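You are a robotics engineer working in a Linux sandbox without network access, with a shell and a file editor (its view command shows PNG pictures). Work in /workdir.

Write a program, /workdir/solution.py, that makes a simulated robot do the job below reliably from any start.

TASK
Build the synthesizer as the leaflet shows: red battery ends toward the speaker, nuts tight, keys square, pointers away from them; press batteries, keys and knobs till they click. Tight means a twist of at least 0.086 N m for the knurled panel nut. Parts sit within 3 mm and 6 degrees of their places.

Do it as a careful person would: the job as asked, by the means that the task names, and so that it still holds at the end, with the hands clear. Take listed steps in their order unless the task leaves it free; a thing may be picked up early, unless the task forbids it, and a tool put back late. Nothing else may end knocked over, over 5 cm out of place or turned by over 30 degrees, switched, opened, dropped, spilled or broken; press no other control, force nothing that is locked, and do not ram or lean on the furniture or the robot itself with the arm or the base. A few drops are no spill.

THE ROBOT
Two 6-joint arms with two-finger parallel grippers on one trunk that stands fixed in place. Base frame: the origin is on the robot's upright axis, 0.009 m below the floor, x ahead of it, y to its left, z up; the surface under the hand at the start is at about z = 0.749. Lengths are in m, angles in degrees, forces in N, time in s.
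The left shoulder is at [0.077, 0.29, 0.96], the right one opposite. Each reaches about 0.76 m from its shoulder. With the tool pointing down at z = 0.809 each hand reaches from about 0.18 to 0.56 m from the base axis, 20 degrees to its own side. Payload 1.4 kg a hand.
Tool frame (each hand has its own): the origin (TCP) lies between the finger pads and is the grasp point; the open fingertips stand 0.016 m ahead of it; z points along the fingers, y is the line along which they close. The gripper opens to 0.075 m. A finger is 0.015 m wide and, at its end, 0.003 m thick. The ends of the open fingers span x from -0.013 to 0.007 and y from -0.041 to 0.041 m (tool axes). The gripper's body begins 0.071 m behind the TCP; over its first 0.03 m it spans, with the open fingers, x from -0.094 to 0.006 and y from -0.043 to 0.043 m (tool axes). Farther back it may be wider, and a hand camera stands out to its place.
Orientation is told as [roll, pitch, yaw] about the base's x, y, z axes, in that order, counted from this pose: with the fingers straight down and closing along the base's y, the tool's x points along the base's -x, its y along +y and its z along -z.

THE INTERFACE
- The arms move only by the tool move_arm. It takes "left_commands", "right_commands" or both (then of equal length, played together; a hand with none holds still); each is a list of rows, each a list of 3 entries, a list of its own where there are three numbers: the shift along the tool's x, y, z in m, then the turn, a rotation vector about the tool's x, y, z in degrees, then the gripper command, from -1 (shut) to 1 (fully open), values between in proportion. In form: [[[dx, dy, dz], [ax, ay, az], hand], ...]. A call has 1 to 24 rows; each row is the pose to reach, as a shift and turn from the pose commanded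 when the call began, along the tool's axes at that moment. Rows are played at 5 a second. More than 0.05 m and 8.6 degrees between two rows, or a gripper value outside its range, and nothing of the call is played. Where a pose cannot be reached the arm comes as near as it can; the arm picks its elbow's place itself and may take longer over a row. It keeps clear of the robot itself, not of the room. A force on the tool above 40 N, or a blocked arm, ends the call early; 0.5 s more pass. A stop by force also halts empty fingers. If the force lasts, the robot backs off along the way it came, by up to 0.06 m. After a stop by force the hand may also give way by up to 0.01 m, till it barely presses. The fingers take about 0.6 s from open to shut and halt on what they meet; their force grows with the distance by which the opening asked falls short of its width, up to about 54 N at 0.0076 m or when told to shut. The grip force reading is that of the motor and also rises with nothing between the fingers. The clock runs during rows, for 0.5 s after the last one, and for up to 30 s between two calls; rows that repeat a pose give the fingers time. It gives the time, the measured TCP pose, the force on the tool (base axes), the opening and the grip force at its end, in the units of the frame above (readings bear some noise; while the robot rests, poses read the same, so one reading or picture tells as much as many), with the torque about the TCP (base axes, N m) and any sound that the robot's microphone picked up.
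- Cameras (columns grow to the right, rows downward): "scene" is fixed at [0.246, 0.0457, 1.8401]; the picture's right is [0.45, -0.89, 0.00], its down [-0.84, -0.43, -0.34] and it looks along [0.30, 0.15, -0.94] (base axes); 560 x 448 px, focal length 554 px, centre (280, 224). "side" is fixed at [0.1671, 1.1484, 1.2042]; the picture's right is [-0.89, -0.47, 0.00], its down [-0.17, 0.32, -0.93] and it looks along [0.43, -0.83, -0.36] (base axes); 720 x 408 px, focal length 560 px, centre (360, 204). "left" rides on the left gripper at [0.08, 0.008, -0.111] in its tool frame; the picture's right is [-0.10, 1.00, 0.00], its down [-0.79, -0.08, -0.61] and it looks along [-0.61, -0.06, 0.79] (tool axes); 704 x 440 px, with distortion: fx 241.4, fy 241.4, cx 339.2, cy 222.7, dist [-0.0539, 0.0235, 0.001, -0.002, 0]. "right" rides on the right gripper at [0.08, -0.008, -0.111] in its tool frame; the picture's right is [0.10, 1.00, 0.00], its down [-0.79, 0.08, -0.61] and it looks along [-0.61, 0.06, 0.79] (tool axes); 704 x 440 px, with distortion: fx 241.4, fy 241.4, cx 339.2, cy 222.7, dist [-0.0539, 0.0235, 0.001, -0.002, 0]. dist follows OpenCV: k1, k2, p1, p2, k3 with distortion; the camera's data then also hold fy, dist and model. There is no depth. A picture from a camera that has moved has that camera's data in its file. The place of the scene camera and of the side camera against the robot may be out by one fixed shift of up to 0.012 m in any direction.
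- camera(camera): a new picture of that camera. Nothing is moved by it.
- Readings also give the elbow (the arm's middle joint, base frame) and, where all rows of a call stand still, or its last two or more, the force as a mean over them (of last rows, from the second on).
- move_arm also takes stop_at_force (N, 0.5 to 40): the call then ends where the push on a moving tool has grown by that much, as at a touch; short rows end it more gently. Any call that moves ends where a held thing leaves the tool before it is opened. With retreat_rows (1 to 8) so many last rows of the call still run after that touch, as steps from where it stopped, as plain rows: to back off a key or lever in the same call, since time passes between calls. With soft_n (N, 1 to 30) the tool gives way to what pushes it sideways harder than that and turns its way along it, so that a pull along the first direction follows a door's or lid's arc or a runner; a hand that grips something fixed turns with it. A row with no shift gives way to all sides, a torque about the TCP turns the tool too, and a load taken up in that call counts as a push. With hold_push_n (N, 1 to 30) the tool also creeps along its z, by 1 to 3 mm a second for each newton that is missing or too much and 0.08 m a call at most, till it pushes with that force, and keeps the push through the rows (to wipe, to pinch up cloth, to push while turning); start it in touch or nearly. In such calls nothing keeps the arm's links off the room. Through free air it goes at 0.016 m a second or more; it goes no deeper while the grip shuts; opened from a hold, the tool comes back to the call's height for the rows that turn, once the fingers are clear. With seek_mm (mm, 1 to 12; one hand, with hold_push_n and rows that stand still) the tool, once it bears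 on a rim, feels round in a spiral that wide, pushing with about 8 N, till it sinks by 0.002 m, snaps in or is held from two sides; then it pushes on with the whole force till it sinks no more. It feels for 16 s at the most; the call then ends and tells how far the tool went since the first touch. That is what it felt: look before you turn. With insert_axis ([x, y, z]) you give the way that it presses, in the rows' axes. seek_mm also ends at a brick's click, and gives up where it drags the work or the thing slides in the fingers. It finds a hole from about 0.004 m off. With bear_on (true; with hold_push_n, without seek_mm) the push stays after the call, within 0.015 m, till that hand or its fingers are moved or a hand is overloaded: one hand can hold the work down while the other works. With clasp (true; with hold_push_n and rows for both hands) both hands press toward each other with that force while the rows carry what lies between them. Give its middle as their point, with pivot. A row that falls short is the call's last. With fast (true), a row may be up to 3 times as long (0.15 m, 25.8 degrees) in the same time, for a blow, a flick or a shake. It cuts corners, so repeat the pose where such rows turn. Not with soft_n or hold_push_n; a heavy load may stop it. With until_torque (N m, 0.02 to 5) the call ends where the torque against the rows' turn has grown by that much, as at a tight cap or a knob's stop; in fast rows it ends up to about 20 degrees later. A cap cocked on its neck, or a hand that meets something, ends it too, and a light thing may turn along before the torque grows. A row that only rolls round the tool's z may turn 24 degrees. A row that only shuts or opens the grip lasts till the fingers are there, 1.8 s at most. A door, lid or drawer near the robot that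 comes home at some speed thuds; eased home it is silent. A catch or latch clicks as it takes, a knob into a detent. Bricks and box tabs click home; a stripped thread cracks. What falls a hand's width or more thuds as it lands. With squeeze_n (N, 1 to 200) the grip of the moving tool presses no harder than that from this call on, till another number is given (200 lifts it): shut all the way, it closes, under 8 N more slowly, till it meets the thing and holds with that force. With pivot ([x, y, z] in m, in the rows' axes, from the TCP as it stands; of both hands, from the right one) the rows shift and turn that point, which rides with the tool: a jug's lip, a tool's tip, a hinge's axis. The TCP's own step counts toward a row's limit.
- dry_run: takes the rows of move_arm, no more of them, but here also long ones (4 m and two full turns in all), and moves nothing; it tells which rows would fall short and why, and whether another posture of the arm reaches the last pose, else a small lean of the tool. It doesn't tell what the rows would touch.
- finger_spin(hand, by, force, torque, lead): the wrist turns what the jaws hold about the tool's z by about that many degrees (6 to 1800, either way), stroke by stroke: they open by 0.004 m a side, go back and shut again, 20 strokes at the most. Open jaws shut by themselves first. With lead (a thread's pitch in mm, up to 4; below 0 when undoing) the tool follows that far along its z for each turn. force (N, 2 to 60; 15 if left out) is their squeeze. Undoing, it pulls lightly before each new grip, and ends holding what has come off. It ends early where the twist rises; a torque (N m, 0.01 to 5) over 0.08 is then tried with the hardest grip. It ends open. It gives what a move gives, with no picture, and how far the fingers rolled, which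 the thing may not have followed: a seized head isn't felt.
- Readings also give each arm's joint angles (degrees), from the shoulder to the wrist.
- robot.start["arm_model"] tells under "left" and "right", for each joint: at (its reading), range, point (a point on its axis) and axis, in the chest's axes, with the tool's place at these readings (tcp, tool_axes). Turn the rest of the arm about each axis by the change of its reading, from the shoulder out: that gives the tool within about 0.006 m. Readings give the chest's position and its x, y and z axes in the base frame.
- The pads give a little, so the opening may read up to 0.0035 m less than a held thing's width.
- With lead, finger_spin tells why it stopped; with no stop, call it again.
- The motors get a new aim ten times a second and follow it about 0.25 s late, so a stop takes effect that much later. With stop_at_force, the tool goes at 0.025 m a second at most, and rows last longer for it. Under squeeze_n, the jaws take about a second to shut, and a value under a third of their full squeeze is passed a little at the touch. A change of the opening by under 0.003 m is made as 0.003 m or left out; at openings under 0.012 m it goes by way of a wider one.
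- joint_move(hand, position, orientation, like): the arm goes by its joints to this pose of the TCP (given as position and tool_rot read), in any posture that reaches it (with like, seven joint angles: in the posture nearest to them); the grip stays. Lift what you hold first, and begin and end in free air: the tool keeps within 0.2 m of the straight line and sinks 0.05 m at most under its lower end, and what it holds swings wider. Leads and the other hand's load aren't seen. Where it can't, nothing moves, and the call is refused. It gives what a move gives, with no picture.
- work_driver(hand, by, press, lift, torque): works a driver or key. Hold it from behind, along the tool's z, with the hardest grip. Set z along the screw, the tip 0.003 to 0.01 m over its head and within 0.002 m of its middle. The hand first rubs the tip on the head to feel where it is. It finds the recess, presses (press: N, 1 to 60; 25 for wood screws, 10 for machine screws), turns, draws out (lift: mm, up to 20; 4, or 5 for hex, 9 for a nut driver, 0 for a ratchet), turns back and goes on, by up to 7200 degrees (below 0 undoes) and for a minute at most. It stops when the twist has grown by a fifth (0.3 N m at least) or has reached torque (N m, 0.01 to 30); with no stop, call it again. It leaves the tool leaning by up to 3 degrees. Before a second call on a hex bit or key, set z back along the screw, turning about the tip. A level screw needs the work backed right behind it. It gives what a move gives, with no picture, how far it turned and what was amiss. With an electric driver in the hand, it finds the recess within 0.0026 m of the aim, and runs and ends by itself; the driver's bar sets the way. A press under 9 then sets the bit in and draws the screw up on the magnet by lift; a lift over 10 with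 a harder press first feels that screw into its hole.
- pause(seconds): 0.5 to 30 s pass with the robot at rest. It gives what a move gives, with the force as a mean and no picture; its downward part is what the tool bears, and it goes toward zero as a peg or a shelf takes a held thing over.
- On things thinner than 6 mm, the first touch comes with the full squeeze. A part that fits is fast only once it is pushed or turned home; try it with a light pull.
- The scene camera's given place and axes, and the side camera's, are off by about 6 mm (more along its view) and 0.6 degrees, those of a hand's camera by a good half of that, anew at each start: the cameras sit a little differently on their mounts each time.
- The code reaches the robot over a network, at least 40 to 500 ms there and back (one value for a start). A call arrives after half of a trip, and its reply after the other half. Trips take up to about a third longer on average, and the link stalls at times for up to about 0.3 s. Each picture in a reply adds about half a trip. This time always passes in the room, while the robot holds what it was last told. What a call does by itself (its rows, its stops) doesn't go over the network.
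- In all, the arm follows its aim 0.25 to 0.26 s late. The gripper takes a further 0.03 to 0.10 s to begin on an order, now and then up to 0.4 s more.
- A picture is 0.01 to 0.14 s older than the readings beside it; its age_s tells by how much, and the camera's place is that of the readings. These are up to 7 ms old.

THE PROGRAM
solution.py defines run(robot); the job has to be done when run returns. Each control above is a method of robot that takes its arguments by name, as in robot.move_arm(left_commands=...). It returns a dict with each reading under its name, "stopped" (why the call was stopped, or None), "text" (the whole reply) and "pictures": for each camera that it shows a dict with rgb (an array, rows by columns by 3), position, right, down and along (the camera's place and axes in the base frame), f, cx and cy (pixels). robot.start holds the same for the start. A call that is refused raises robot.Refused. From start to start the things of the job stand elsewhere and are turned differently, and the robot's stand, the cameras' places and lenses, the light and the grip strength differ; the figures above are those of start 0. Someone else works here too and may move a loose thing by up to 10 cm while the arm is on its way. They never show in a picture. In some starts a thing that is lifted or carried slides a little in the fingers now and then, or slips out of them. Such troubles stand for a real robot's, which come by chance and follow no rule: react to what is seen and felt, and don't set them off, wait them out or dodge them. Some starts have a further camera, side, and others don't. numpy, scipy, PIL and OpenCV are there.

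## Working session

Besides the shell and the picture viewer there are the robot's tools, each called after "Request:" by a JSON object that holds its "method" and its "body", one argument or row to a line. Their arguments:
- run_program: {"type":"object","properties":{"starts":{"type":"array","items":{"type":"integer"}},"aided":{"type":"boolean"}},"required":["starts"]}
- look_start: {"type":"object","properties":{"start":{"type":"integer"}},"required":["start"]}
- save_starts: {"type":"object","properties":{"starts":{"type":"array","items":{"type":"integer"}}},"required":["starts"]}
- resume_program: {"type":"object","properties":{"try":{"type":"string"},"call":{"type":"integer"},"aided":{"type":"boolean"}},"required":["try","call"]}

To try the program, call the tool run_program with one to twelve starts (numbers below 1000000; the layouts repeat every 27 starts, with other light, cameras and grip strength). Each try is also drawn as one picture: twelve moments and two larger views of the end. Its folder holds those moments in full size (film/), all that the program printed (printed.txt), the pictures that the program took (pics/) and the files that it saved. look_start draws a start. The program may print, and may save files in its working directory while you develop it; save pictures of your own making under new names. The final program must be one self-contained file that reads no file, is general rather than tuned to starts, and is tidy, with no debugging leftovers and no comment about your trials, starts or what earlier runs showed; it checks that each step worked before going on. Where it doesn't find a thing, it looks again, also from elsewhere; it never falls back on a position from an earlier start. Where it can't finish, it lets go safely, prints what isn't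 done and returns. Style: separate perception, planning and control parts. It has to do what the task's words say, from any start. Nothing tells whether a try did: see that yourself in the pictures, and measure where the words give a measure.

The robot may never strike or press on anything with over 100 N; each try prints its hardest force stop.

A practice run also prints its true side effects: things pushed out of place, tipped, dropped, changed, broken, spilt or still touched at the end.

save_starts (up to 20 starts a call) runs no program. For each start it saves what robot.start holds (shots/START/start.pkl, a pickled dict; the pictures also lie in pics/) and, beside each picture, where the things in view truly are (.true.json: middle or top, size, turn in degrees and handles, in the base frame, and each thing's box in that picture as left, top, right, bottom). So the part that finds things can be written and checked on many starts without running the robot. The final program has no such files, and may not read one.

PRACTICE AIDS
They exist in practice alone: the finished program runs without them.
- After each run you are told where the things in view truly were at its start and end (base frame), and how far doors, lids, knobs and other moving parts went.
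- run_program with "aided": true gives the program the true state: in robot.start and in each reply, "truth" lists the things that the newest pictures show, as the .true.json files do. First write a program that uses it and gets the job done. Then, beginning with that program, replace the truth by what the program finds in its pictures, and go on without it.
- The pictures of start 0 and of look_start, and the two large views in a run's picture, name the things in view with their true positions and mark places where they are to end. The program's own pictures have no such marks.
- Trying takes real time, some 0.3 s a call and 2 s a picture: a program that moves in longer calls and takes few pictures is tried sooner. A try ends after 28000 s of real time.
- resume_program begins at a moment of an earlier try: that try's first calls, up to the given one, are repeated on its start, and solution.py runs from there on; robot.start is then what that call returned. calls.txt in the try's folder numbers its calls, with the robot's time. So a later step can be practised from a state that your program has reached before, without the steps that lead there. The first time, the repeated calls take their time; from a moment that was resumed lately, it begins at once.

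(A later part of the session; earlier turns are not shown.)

Request:
{"method": "run_program", "body": {
  "starts": [128,129,130,131,132,133,134,135,136,137,146,149],
  "aided": true
}}

```text
start 128: the program ran to its end; ended at 112 s after 45 calls; force stops 0; side effects: none; picture: runs/029_start128/film.png
truly, at the start (base frame, m): synthesizer plinth middle [0.384, 0.247, 0.768], turned -157.0 degrees; speaker middle [0.507, 0.469, 0.753], turned -111.0 degrees; circuit board middle [0.608, 0.439, 0.755], turned -87.0 degrees; front panel middle [0.649, 0.006, 0.754], turned -87.0 degrees; battery middle [0.373, 0.689, 0.742], turned -174.0 degrees; battery middle [0.335, 0.459, 0.742], turned -81.0 degrees; knurled panel nut middle [0.485, -0.072, 0.749], turned 55.0 degrees; knurled panel nut middle [0.418, -0.008, 0.749], turned -103.0 degrees; key cap middle [0.565, 0.102, 0.749], turned -87.0 degrees; key cap middle [0.581, 0.063, 0.749], turned -131.0 degrees; key cap middle [0.57, 0.002, 0.749], turned -87.0 degrees; key cap middle [0.572, -0.048, 0.749], turned -87.0 degrees; key cap middle [0.588, -0.084, 0.749], turned 40.0 degrees; red knob middle [0.347, 0.01, 0.743], turned 30.0 degrees; yellow knob middle [0.502, 0.017, 0.751], turned -121.0 degrees; green knob middle [0.33, 0.109, 0.743], turned -113.0 degrees
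truly, at the end (base frame, m): synthesizer plinth middle [0.384, 0.247, 0.768], turned -157.0 degrees; speaker middle [0.507, 0.469, 0.753], turned -111.0 degrees; circuit board middle [0.608, 0.439, 0.755], turned -87.0 degrees; front panel middle [0.649, 0.006, 0.754], turned -87.0 degrees; battery middle [0.373, 0.689, 0.742], turned -174.0 degrees; battery middle [0.335, 0.459, 0.742], turned -81.0 degrees; knurled panel nut middle [0.485, -0.072, 0.749], turned 55.0 degrees; knurled panel nut middle [0.418, -0.008, 0.749], turned -103.0 degrees; key cap middle [0.565, 0.102, 0.749], turned -87.0 degrees; key cap middle [0.581, 0.063, 0.749], turned -131.0 degrees; key cap middle [0.57, 0.002, 0.749], turned -87.0 degrees; key cap middle [0.572, -0.048, 0.749], turned -87.0 degrees; key cap middle [0.588, -0.084, 0.749], turned 40.0 degrees; red knob middle [0.347, 0.01, 0.743], turned 30.0 degrees; yellow knob middle [0.502, 0.017, 0.751], turned -121.0 degrees; green knob middle [0.33, 0.109, 0.743], turned -113.0 degrees

start 129: the program ran to its end; ended at 113 s after 44 calls; force stops 0; side effects: none; picture: runs/029_start129/film.png
truly, at the start (base frame, m): synthesizer plinth middle [0.464, 0.23, 0.763], turned -166.0 degrees; speaker middle [0.495, 0.557, 0.748], turned -50.0 degrees; circuit board middle [0.662, 0.589, 0.758], turned -79.0 degrees; front panel middle [0.588, -0.142, 0.75], turned -103.0 degrees; battery middle [0.475, 0.433, 0.745], turned 151.0 degrees; battery middle [0.488, 0.476, 0.745], turned 156.0 degrees; knurled panel nut middle [0.456, 0.011, 0.745], turned 121.0 degrees; knurled panel nut middle [0.443, -0.178, 0.745], turned -99.0 degrees; key cap middle [0.546, -0.004, 0.745], turned -42.0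 degrees; key cap middle [0.521, -0.076, 0.745], turned -103.0 degrees; key cap middle [0.509, -0.136, 0.745], turned -3.0 degrees; key cap middle [0.523, -0.174, 0.745], turned -10.0 degrees; key cap middle [0.493, -0.232, 0.745], turned -64.0 degrees; red knob middle [0.338, -0.095, 0.739], turned -117.0 degrees; yellow knob middle [0.35, -0.172, 0.746], turned -48.0 degrees; green knob middle [0.381, -0.136, 0.746], turned 78.0 degrees
truly, at the end (base frame, m): synthesizer plinth middle [0.464, 0.23, 0.763], turned -166.0 degrees; speaker middle [0.495, 0.557, 0.748], turned -50.0 degrees; circuit board middle [0.662, 0.589, 0.758], turned -79.0 degrees; front panel middle [0.588, -0.142, 0.75], turned -103.0 degrees; battery middle [0.475, 0.433, 0.745], turned 151.0 degrees; battery middle [0.488, 0.476, 0.745], turned 156.0 degrees; knurled panel nut middle [0.456, 0.011, 0.745], turned 121.0 degrees; knurled panel nut middle [0.443, -0.178, 0.745], turned -99.0 degrees; key cap middle [0.546, -0.004, 0.745], turned -42.0 degrees; key cap middle [0.521, -0.076, 0.745], turned -103.0 degrees; key cap middle [0.509, -0.136, 0.745], turned -3.0 degrees; key cap middle [0.523, -0.174, 0.745], turned -10.0 degrees; key cap middle [0.493, -0.232, 0.745], turned -64.0 degrees; red knob middle [0.338, -0.095, 0.739], turned -117.0 degrees; yellow knob middle [0.35, -0.172, 0.746], turned -48.0 degrees; green knob middle [0.381, -0.136, 0.746], turned 78.0 degrees

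start 130: the program ran to its end; ended at 110 s after 44 calls; force stops 0; side effects: none; picture: runs/029_start130/film.png
truly, at the start (base frame, m): synthesizer plinth middle [0.495, 0.123, 0.764], turned -4.0 degrees; speaker middle [0.621, 0.51, 0.745], turned 134.0 degrees; circuit board middle [0.74, 0.313, 0.761], turned -117.0 degrees; front panel middle [0.65, -0.243, 0.751], turned -105.0 degrees; battery middle [0.535, 0.284, 0.746], turned -53.0 degrees; battery middle [0.694, 0.388, 0.746], turned -151.0 degrees; knurled panel nut middle [0.442, -0.315, 0.746], turned -78.0 degrees; knurled panel nut middle [0.356, -0.111, 0.738], turned 34.0 degrees; key cap middle [0.602, -0.08, 0.738], turned 157.0 degrees; key cap middle [0.619, -0.15, 0.746], turned 113.0 degrees; key cap middle [0.572, -0.222, 0.746], turned -105.0 degrees; key cap middle [0.56, -0.27, 0.746], turned -105.0 degrees; key cap middle [0.547, -0.319, 0.746], turned -105.0 degrees; red knob middle [0.418, -0.236, 0.747], turned 13.0 degrees; yellow knob middle [0.455, -0.255, 0.747], turned -67.0 degrees; green knob middle [0.438, -0.185, 0.747], turned 71.0 degrees
truly, at the end (base frame, m): synthesizer plinth middle [0.495, 0.123, 0.764], turned -4.0 degrees; speaker middle [0.621, 0.51, 0.745], turned 134.0 degrees; circuit board middle [0.74, 0.313, 0.761], turned -117.0 degrees; front panel middle [0.65, -0.243, 0.751], turned -105.0 degrees; battery middle [0.535, 0.284, 0.746], turned -53.0 degrees; battery middle [0.694, 0.388, 0.746], turned -151.0 degrees; knurled panel nut middle [0.442, -0.315, 0.746], turned -78.0 degrees; knurled panel nut middle [0.356, -0.111, 0.738], turned 34.0 degrees; key cap middle [0.602, -0.08, 0.738], turned 157.0 degrees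; key cap middle [0.619, -0.15, 0.746], turned 113.0 degrees; key cap middle [0.572, -0.222, 0.746], turned -105.0 degrees; key cap middle [0.56, -0.27, 0.746], turned -105.0 degrees; key cap middle [0.547, -0.319, 0.746], turned -105.0 degrees; red knob middle [0.418, -0.236, 0.747], turned 13.0 degrees; yellow knob middle [0.455, -0.255, 0.747], turned -67.0 degrees; green knob middle [0.438, -0.185, 0.747], turned 71.0 degrees

start 131: the program ran to its end; ended at 94 s after 44 calls; force stops 0; side effects: none; picture: runs/029_start131/film.png
truly, at the start (base frame, m): synthesizer plinth middle [0.397, 0.181, 0.771], turned 2.0 degrees; speaker middle [0.459, 0.482, 0.748], turned -10.0 degrees; circuit board middle [0.657, 0.361, 0.768], turned -69.0 degrees; front panel middle [0.58, -0.14, 0.758], turned -102.0 degrees; battery middle [0.515, 0.582, 0.753], turned -80.0 degrees; battery middle [0.537, 0.367, 0.758], turned -89.0 degrees; knurled panel nut middle [0.473, -0.082, 0.753], turned -25.0 degrees; knurled panel nut middle [0.5, -0.028, 0.753], turned -90.0 degrees; key cap middle [0.47, 0.03, 0.745], turned -61.0 degrees; key cap middle [0.512, -0.075, 0.753], turned -102.0 degrees; key cap middle [0.496, -0.139, 0.753], turned 80.0 degrees; key cap middle [0.492, -0.173, 0.753], turned -102.0 degrees; key cap middle [0.481, -0.266, 0.745], turned -94.0 degrees; red knob middle [0.429, -0.265, 0.747], turned 175.0 degrees; yellow knob middle [0.323, -0.073, 0.746], turned 94.0 degrees; green knob middle [0.372, -0.208, 0.754], turned -75.0 degrees
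truly, at the end (base frame, m): synthesizer plinth middle [0.397, 0.181, 0.771], turned 2.0 degrees; speaker middle [0.459, 0.482, 0.748], turned -10.0 degrees; circuit board middle [0.657, 0.361, 0.768], turned -69.0 degrees; front panel middle [0.58, -0.14, 0.758], turned -102.0 degrees; battery middle [0.515, 0.582, 0.753], turned -80.0 degrees; battery middle [0.537, 0.367, 0.758], turned -89.0 degrees; knurled panel nut middle [0.473, -0.082, 0.753], turned -25.0 degrees; knurled panel nut middle [0.5, -0.028, 0.753], turned -90.0 degrees; key cap middle [0.47, 0.03, 0.745], turned -61.0 degrees; key cap middle [0.512, -0.075, 0.753], turned -102.0 degrees; key cap middle [0.496, -0.139, 0.753], turned 80.0 degrees; key cap middle [0.492, -0.173, 0.753], turned -102.0 degrees; key cap middle [0.481, -0.266, 0.745], turned -94.0 degrees; red knob middle [0.429, -0.265, 0.747], turned 175.0 degrees; yellow knob middle [0.323, -0.073, 0.746], turned 94.0 degrees; green knob middle [0.372, -0.208, 0.754], turned -75.0 degrees

start 132: the program ran to its end; ended at 104 s after 44 calls; force stops 0; side effects: none; picture: runs/029_start132/film.png
truly, at the start (base frame, m): synthesizer plinth middle [0.397, 0.223, 0.768], turned 145.0 degrees; speaker middle [0.257, 0.397, 0.745], turned 2.0 degrees; circuit board middle [0.592, 0.449, 0.765], turned -95.0 degrees; front panel middle [0.526, -0.146, 0.755], turned -100.0 degrees; battery middle [0.484, 0.576, 0.75], turned 104.0 degrees; battery middle [0.506, 0.34, 0.75], turned -24.0 degrees; knurled panel nut middle [0.323, -0.019, 0.75], turned 104.0 degrees; knurled panel nut middle [0.324, -0.209, 0.75], turned 155.0 degrees; key cap middle [0.492, -0.013, 0.75], turned 110.0 degrees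; key cap middle [0.456, -0.083, 0.75], turned -100.0 degrees; key cap middle [0.448, -0.132, 0.75], turned -100.0 degrees; key cap middle [0.464, -0.186, 0.75], turned -163.0 degrees; key cap middle [0.451, -0.229, 0.75], turned -99.0 degrees; red knob middle [0.236, -0.087, 0.743], turned 49.0 degrees; yellow knob middle [0.211, -0.001, 0.743], turned 79.0 degrees; green knob middle [0.347, 0.028, 0.743], turned 9.0 degrees
truly, at the end (base frame, m): synthesizer plinth middle [0.397, 0.223, 0.768], turned 145.0 degrees; speaker middle [0.257, 0.397, 0.745], turned 2.0 degrees; circuit board middle [0.592, 0.449, 0.765], turned -95.0 degrees; front panel middle [0.526, -0.146, 0.755], turned -100.0 degrees; battery middle [0.484, 0.576, 0.75], turned 104.0 degrees; battery middle [0.506, 0.34, 0.75], turned -24.0 degrees; knurled panel nut middle [0.323, -0.019, 0.75], turned 104.0 degrees; knurled panel nut middle [0.324, -0.209, 0.75], turned 155.0 degrees; key cap middle [0.492, -0.013, 0.75], turned 110.0 degrees; key cap middle [0.456, -0.083, 0.75], turned -100.0 degrees; key cap middle [0.448, -0.132, 0.75], turned -100.0 degrees; key cap middle [0.464, -0.186, 0.75], turned -163.0 degrees; key cap middle [0.451, -0.229, 0.75], turned -99.0 degrees; red knob middle [0.236, -0.087, 0.743], turned 49.0 degrees; yellow knob middle [0.211, -0.001, 0.743], turned 79.0 degrees; green knob middle [0.347, 0.028, 0.743], turned 9.0 degrees

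start 133: the program ran to its end; ended at 99 s after 44 calls; force stops 0; side effects: none; picture: runs/029_start133/film.png
truly, at the start (base frame, m): synthesizer plinth middle [0.476, 0.232, 0.764], turned 22.0 degrees; speaker middle [0.495, 0.545, 0.749], turned -127.0 degrees; circuit board middle [0.569, 0.587, 0.761], turned -93.0 degrees; front panel middle [0.573, -0.03, 0.75], turned -94.0 degrees; battery middle [0.4, 0.715, 0.746], turned -65.0 degrees; battery middle [0.399, 0.597, 0.746], turned -96.0 degrees; knurled panel nut middle [0.348, -0.085, 0.745], turned 8.0 degrees; knurled panel nut middle [0.432, 0.013, 0.745], turned -112.0 degrees; key cap middle [0.529, 0.092, 0.745], turned 66.0 degrees; key cap middle [0.497, 0.026, 0.745], turned -94.0 degrees; key cap middle [0.517, -0.019, 0.745], turned -121.0 degrees; key cap middle [0.511, -0.069, 0.745], turned 100.0 degrees; key cap middle [0.499, -0.148, 0.745], turned 56.0 degrees; red knob middle [0.45, -0.135, 0.747], turned 69.0 degrees; yellow knob middle [0.397, -0.138, 0.747], turned -153.0 degrees; green knob middle [0.276, 0.096, 0.739], turned 130.0 degrees
truly, at the end (base frame, m): synthesizer plinth middle [0.476, 0.232, 0.764], turned 22.0 degrees; speaker middle [0.495, 0.545, 0.749], turned -127.0 degrees; circuit board middle [0.569, 0.587, 0.761], turned -93.0 degrees; front panel middle [0.573, -0.03, 0.75], turned -94.0 degrees; battery middle [0.4, 0.715, 0.746], turned -65.0 degrees; battery middle [0.399, 0.597, 0.746], turned -96.0 degrees; knurled panel nut middle [0.348, -0.085, 0.745], turned 8.0 degrees; knurled panel nut middle [0.432, 0.013, 0.745], turned -112.0 degrees; key cap middle [0.529, 0.092, 0.745], turned 66.0 degrees; key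 cap middle [0.497, 0.026, 0.745], turned -94.0 degrees; key cap middle [0.517, -0.019, 0.745], turned -121.0 degrees; key cap middle [0.511, -0.069, 0.745], turned 100.0 degrees; key cap middle [0.499, -0.148, 0.745], turned 56.0 degrees; red knob middle [0.45, -0.135, 0.747], turned 69.0 degrees; yellow knob middle [0.397, -0.138, 0.747], turned -153.0 degrees; green knob middle [0.276, 0.096, 0.739], turned 130.0 degrees

start 134: the program ran to its end; ended at 124 s after 44 calls; force stops 0; side effects: none; picture: runs/029_start134/film.png
truly, at the start (base frame, m): synthesizer plinth middle [0.448, 0.224, 0.783], turned -168.0 degrees; speaker middle [0.522, 0.383, 0.768], turned -2.0 degrees; circuit board middle [0.73, 0.545, 0.778], turned -92.0 degrees; front panel middle [0.625, -0.108, 0.769], turned -103.0 degrees; battery middle [0.648, 0.541, 0.765], turned 75.0 degrees; battery middle [0.492, 0.527, 0.757], turned -101.0 degrees; knurled panel nut middle [0.453, 0.066, 0.764], turned -99.0 degrees; knurled panel nut middle [0.467, -0.186, 0.764], turned -99.0 degrees; key cap middle [0.592, -0.001, 0.764], turned 6.0 degrees; key cap middle [0.559, -0.04, 0.764], turned -103.0 degrees; key cap middle [0.547, -0.089, 0.764], turned -103.0 degrees; key cap middle [0.52, -0.225, 0.76], turned -99.0 degrees; key cap middle [0.541, -0.176, 0.764], turned -114.0 degrees; red knob middle [0.466, -0.058, 0.766], turned -65.0 degrees; yellow knob middle [0.387, -0.04, 0.759], turned 84.0 degrees; green knob middle [0.387, -0.165, 0.766], turned -116.0 degrees
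truly, at the end (base frame, m): synthesizer plinth middle [0.448, 0.224, 0.783], turned -168.0 degrees; speaker middle [0.522, 0.383, 0.768], turned -2.0 degrees; circuit board middle [0.73, 0.545, 0.778], turned -92.0 degrees; front panel middle [0.625, -0.108, 0.769], turned -103.0 degrees; battery middle [0.648, 0.541, 0.765], turned 75.0 degrees; battery middle [0.492, 0.527, 0.757], turned -101.0 degrees; knurled panel nut middle [0.453, 0.066, 0.764], turned -99.0 degrees; knurled panel nut middle [0.467, -0.186, 0.764], turned -99.0 degrees; key cap middle [0.592, -0.001, 0.764], turned 6.0 degrees; key cap middle [0.559, -0.04, 0.764], turned -103.0 degrees; key cap middle [0.547, -0.089, 0.764], turned -103.0 degrees; key cap middle [0.52, -0.225, 0.76], turned -99.0 degrees; key cap middle [0.541, -0.176, 0.764], turned -114.0 degrees; red knob middle [0.466, -0.058, 0.766], turned -65.0 degrees; yellow knob middle [0.387, -0.04, 0.759], turned 84.0 degrees; green knob middle [0.387, -0.165, 0.766], turned -116.0 degrees

start 135: the program ran to its end; ended at 98 s after 44 calls; force stops 0; side effects: none; picture: runs/029_start135/film.png
truly, at the start (base frame, m): synthesizer plinth middle [0.487, 0.238, 0.782], turned 44.0 degrees; speaker middle [0.47, 0.462, 0.767], turned -3.0 degrees; circuit board middle [0.669, 0.608, 0.776], turned 97.0 degrees; front panel middle [0.611, -0.097, 0.769], turned -98.0 degrees; battery middle [0.418, 0.572, 0.756], turned -27.0 degrees; battery middle [0.529, 0.626, 0.767], turned 77.0 degrees; knurled panel nut middle [0.439, 0.051, 0.764], turned -71.0 degrees; knurled panel nut middle [0.516, 0.058, 0.756], turned 105.0 degrees; key cap middle [0.541, -0.069, 0.764], turned 7.0 degrees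; key cap middle [0.536, -0.102, 0.764], turned -100.0 degrees; key cap middle [0.405, 0.077, 0.756], turned -139.0 degrees; key cap middle [0.554, -0.032, 0.764], turned 61.0 degrees; key cap middle [0.564, 0.047, 0.761], turned -159.0 degrees; red knob middle [0.327, -0.02, 0.757], turned 86.0 degrees; yellow knob middle [0.41, -0.142, 0.765], turned 109.0 degrees; green knob middle [0.508, -0.137, 0.765], turned -87.0 degrees
truly, at the end (base frame, m): synthesizer plinth middle [0.487, 0.238, 0.782], turned 44.0 degrees; speaker middle [0.47, 0.462, 0.767], turned -3.0 degrees; circuit board middle [0.669, 0.608, 0.776], turned 97.0 degrees; front panel middle [0.611, -0.097, 0.769], turned -98.0 degrees; battery middle [0.418, 0.572, 0.756], turned -27.0 degrees; battery middle [0.529, 0.626, 0.767], turned 77.0 degrees; knurled panel nut middle [0.439, 0.051, 0.764], turned -71.0 degrees; knurled panel nut middle [0.516, 0.058, 0.756], turned 105.0 degrees; key cap middle [0.541, -0.069, 0.764], turned 7.0 degrees; key cap middle [0.536, -0.102, 0.764], turned -100.0 degrees; key cap middle [0.405, 0.077, 0.756], turned -139.0 degrees; key cap middle [0.554, -0.032, 0.764], turned 61.0 degrees; key cap middle [0.564, 0.047, 0.761], turned -159.0 degrees; red knob middle [0.327, -0.02, 0.757], turned 86.0 degrees; yellow knob middle [0.41, -0.142, 0.765], turned 109.0 degrees; green knob middle [0.508, -0.137, 0.765], turned -87.0 degrees

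start 136: the program ran to its end; ended at 95 s after 44 calls; force stops 0; side effects: none; picture: runs/029_start136/film.png
truly, at the start (base frame, m): synthesizer plinth middle [0.47, 0.173, 0.775], turned -15.0 degrees; speaker middle [0.555, 0.404, 0.76], turned 165.0 degrees; circuit board middle [0.675, 0.399, 0.768], turned -111.0 degrees; front panel middle [0.574, -0.118, 0.762], turned -101.0 degrees; battery middle [0.544, 0.566, 0.757], turned 64.0 degrees; battery middle [0.457, 0.389, 0.757], turned -177.0 degrees; knurled panel nut middle [0.35, -0.159, 0.757], turned -2.0 degrees; knurled panel nut middle [0.336, -0.047, 0.75], turned 86.0 degrees; key cap middle [0.522, -0.093, 0.757], turned 119.0 degrees; key cap middle [0.402, 0.059, 0.752], turned 64.0 degrees; key cap middle [0.528, -0.043, 0.757], turned 105.0 degrees; key cap middle [0.486, -0.152, 0.757], turned -101.0 degrees; key cap middle [0.476, -0.201, 0.757], turned -101.0 degrees; red knob middle [0.503, 0.049, 0.751], turned 175.0 degrees; yellow knob middle [0.269, -0.11, 0.75], turned -107.0 degrees; green knob middle [0.468, -0.06, 0.758], turned -65.0 degrees
truly, at the end (base frame, m): synthesizer plinth middle [0.47, 0.173, 0.775], turned -15.0 degrees; speaker middle [0.555, 0.404, 0.76], turned 165.0 degrees; circuit board middle [0.675, 0.399, 0.768], turned -111.0 degrees; front panel middle [0.574, -0.118, 0.762], turned -101.0 degrees; battery middle [0.544, 0.566, 0.757], turned 64.0 degrees; battery middle [0.457, 0.389, 0.757], turned -177.0 degrees; knurled panel nut middle [0.35, -0.159, 0.757], turned -2.0 degrees; knurled panel nut middle [0.336, -0.047, 0.75], turned 86.0 degrees; key cap middle [0.522, -0.093, 0.757], turned 119.0 degrees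; key cap middle [0.402, 0.059, 0.752], turned 64.0 degrees; key cap middle [0.528, -0.043, 0.757], turned 105.0 degrees; key cap middle [0.486, -0.152, 0.757], turned -101.0 degrees; key cap middle [0.476, -0.201, 0.757], turned -101.0 degrees; red knob middle [0.503, 0.049, 0.751], turned 175.0 degrees; yellow knob middle [0.269, -0.11, 0.75], turned -107.0 degrees; green knob middle [0.468, -0.06, 0.758], turned -65.0 degrees

start 137: the program ran to its end; ended at 102 s after 44 calls; force stops 0; side effects: none; picture: runs/029_start137/film.png
truly, at the start (base frame, m): synthesizer plinth middle [0.43, 0.248, 0.771], turned 30.0 degrees; speaker middle [0.391, 0.537, 0.756], turned 42.0 degrees; circuit board middle [0.487, 0.593, 0.768], turned -85.0 degrees; front panel middle [0.539, -0.019, 0.758], turned -90.0 degrees; battery middle [0.407, 0.699, 0.753], turned -91.0 degrees; battery middle [0.255, 0.564, 0.745], turned -111.0 degrees; knurled panel nut middle [0.331, 0.03, 0.753], turned 33.0 degrees; knurled panel nut middle [0.412, -0.04, 0.753], turned 176.0 degrees; key cap middle [0.466, 0.066, 0.753], turned -82.0 degrees; key cap middle [0.459, 0.032, 0.753], turned -90.0 degrees; key cap middle [0.457, -0.071, 0.753], turned 129.0 degrees; key cap middle [0.466, -0.157, 0.749], turned 2.0 degrees; key cap middle [0.459, -0.118, 0.753], turned -90.0 degrees; red knob middle [0.34, -0.076, 0.754], turned 13.0 degrees; yellow knob middle [0.327, -0.116, 0.754], turned 178.0 degrees; green knob middle [0.367, -0.135, 0.754], turned -172.0 degrees
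truly, at the end (base frame, m): synthesizer plinth middle [0.43, 0.248, 0.771], turned 30.0 degrees; speaker middle [0.391, 0.537, 0.756], turned 42.0 degrees; circuit board middle [0.487, 0.593, 0.768], turned -85.0 degrees; front panel middle [0.539, -0.019, 0.758], turned -90.0 degrees; battery middle [0.407, 0.699, 0.753], turned -91.0 degrees; battery middle [0.255, 0.564, 0.745], turned -111.0 degrees; knurled panel nut middle [0.331, 0.03, 0.753], turned 33.0 degrees; knurled panel nut middle [0.412, -0.04, 0.753], turned 176.0 degrees; key cap middle [0.466, 0.066, 0.753], turned -82.0 degrees; key cap middle [0.459, 0.032, 0.753], turned -90.0 degrees; key cap middle [0.457, -0.071, 0.753], turned 129.0 degrees; key cap middle [0.466, -0.157, 0.749], turned 2.0 degrees; key cap middle [0.459, -0.118, 0.753], turned -90.0 degrees; red knob middle [0.34, -0.076, 0.754], turned 13.0 degrees; yellow knob middle [0.327, -0.116, 0.754], turned 178.0 degrees; green knob middle [0.367, -0.135, 0.754], turned -172.0 degrees

start 146: the program ran to its end; ended at 96 s after 44 calls; force stops 0; side effects: none; picture: runs/029_start146/film.png
truly, at the start (base frame, m): synthesizer plinth middle [0.377, 0.167, 0.776], turned 160.0 degrees; speaker middle [0.322, 0.529, 0.753], turned 94.0 degrees; circuit board middle [0.602, 0.441, 0.767], turned -88.0 degrees; front panel middle [0.622, -0.075, 0.762], turned -85.0 degrees; battery middle [0.336, 0.421, 0.75], turned 52.0 degrees; battery middle [0.479, 0.584, 0.758], turned -68.0 degrees; knurled panel nut middle [0.479, 0.035, 0.757], turned 109.0 degrees; knurled panel nut middle [0.37, 0.043, 0.749], turned 100.0 degrees; key cap middle [0.536, 0.034, 0.757], turned -67.0 degrees; key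 cap middle [0.538, -0.033, 0.757], turned -85.0 degrees; key cap middle [0.542, -0.082, 0.757], turned -85.0 degrees; key cap middle [0.547, -0.132, 0.757], turned -85.0 degrees; key cap middle [0.551, -0.182, 0.757], turned -85.0 degrees; red knob middle [0.514, -0.197, 0.759], turned -4.0 degrees; yellow knob middle [0.406, -0.06, 0.759], turned -176.0 degrees; green knob middle [0.368, -0.1, 0.752], turned -80.0 degrees
truly, at the end (base frame, m): synthesizer plinth middle [0.377, 0.167, 0.776], turned 160.0 degrees; speaker middle [0.322, 0.529, 0.753], turned 94.0 degrees; circuit board middle [0.602, 0.441, 0.767], turned -88.0 degrees; front panel middle [0.622, -0.075, 0.762], turned -85.0 degrees; battery middle [0.336, 0.421, 0.75], turned 52.0 degrees; battery middle [0.479, 0.584, 0.758], turned -68.0 degrees; knurled panel nut middle [0.479, 0.035, 0.757], turned 109.0 degrees; knurled panel nut middle [0.37, 0.043, 0.749], turned 100.0 degrees; key cap middle [0.536, 0.034, 0.757], turned -67.0 degrees; key cap middle [0.538, -0.033, 0.757], turned -85.0 degrees; key cap middle [0.542, -0.082, 0.757], turned -85.0 degrees; key cap middle [0.547, -0.132, 0.757], turned -85.0 degrees; key cap middle [0.551, -0.182, 0.757], turned -85.0 degrees; red knob middle [0.514, -0.197, 0.759], turned -4.0 degrees; yellow knob middle [0.406, -0.06, 0.759], turned -176.0 degrees; green knob middle [0.368, -0.1, 0.752], turned -80.0 degrees

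start 149: the program ran to its end; ended at 102 s after 44 calls; force stops 0; side effects: none; picture: runs/029_start149/film.png
truly, at the start (base frame, m): synthesizer plinth middle [0.36, 0.285, 0.777], turned 178.0 degrees; speaker middle [0.323, 0.684, 0.758], turned -72.0 degrees; circuit board middle [0.468, 0.601, 0.774], turned 80.0 degrees; front panel middle [0.576, -0.029, 0.764], turned -84.0 degrees; battery middle [0.297, 0.468, 0.759], turned 72.0 degrees; battery middle [0.352, 0.343, 0.751], turned -175.0 degrees; knurled panel nut middle [0.339, 0.058, 0.759], turned 142.0 degrees; knurled panel nut middle [0.284, 0.052, 0.751], turned 147.0 degrees; key cap middle [0.449, 0.103, 0.751], turned 126.0 degrees; key cap middle [0.505, 0.085, 0.759], turned 56.0 degrees; key cap middle [0.497, -0.038, 0.759], turned -84.0 degrees; key cap middle [0.502, -0.088, 0.759], turned -84.0 degrees; key cap middle [0.534, -0.142, 0.759], turned -175.0 degrees; red knob middle [0.303, -0.112, 0.752], turned 77.0 degrees; yellow knob middle [0.308, -0.025, 0.752], turned -12.0 degrees; green knob middle [0.418, -0.175, 0.76], turned 155.0 degrees
truly, at the end (base frame, m): synthesizer plinth middle [0.36, 0.285, 0.777], turned 178.0 degrees; speaker middle [0.323, 0.684, 0.758], turned -72.0 degrees; circuit board middle [0.468, 0.601, 0.774], turned 80.0 degrees; front panel middle [0.576, -0.029, 0.764], turned -84.0 degrees; battery middle [0.297, 0.468, 0.759], turned 72.0 degrees; battery middle [0.352, 0.343, 0.751], turned -175.0 degrees; knurled panel nut middle [0.339, 0.058, 0.759], turned 142.0 degrees; knurled panel nut middle [0.284, 0.052, 0.751], turned 147.0 degrees; key cap middle [0.449, 0.103, 0.751], turned 126.0 degrees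; key cap middle [0.505, 0.085, 0.759], turned 56.0 degrees; key cap middle [0.497, -0.038, 0.759], turned -84.0 degrees; key cap middle [0.502, -0.088, 0.759], turned -84.0 degrees; key cap middle [0.534, -0.142, 0.759], turned -175.0 degrees; red knob middle [0.303, -0.112, 0.752], turned 77.0 degrees; yellow knob middle [0.308, -0.025, 0.752], turned -12.0 degrees; green knob middle [0.418, -0.175, 0.76], turned 155.0 degrees
```

```bash
cd /workdir && rm -rf runs/029*/pics; ls; ls parts tools dev; wc -l parts/*; df -h . | tail -1; cat build.py
```

```text
build.py
dev
parts
pics
runs
scenes.pkl
shots
solution.py
src
start0
tools
v
dev:
aid.py
e1.py
e2.py
e3.py
e4.py
e5.py
e6.py
e7.py
e8.py
job.py
log.py
verdict.py

parts:
a_geometry.py
b_shapes.py
c_track.py
d_scene.py
e_find.py
f_plan.py
g_control.py
h_job.py

tools:
an1.py
appr.py
blk.py
bore.py
bore2.py
bp0.py
cal0.py
ch.py
crop.py
ctx.sh
dith.py
ed.py
fi0.py
fi1.py
fin.py
find0.py
find1.py
held.py
ident.py
ident2.py
inhand.py
ins.py
ins2.py
jerr.py
jl.py
kin0.py
kz.py
lag.py
lf.sh
lg.sh
lib.py
mkscenes.py
mont.py
mount.py
pc.py
pl0.py
plan0.py
replay.py
sc.py
simplan.py
small.py
ss.py
st.py
stack.py
stack2.py
surv.py
sv.py
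tray.py
tri.sh
truth.py
tune.py
ways.py
zoom.py
   167 parts/a_geometry.py
   218 parts/b_shapes.py
   365 parts/c_track.py
   121 parts/d_scene.py
   286 parts/e_find.py
   291 parts/f_plan.py
   215 parts/g_control.py
   516 parts/h_job.py
  2179 total
/dev/vda        252G  8.4G   73G  11% /
import sys,glob
src='\n\n'.join(open(f).read() for f in sorted(glob.glob('/workdir/parts/[a-y]_*.py')))
for f in sys.argv[1:]: src+='\n\n'+open(f'/workdir/dev/{f}.py').read()
compile(src,'solution.py','exec'); open('/workdir/solution.py','w').write(src); print(src.count('\n'),'lines')
import symtable,builtins
top=symtable.symtable(src,'s','exec'); names={s.get_name() for s in top.get_symbols() if s.is_assigned() or s.is_imported()}|set(dir(builtins))
def walk(t):
    for s in t.get_symbols():
        if s.is_global() and s.get_name() not in names: print('UNDEFINED',s.get_name(),'in',t.get_name())
    for c in t.get_children(): walk(c)
walk(top)
```

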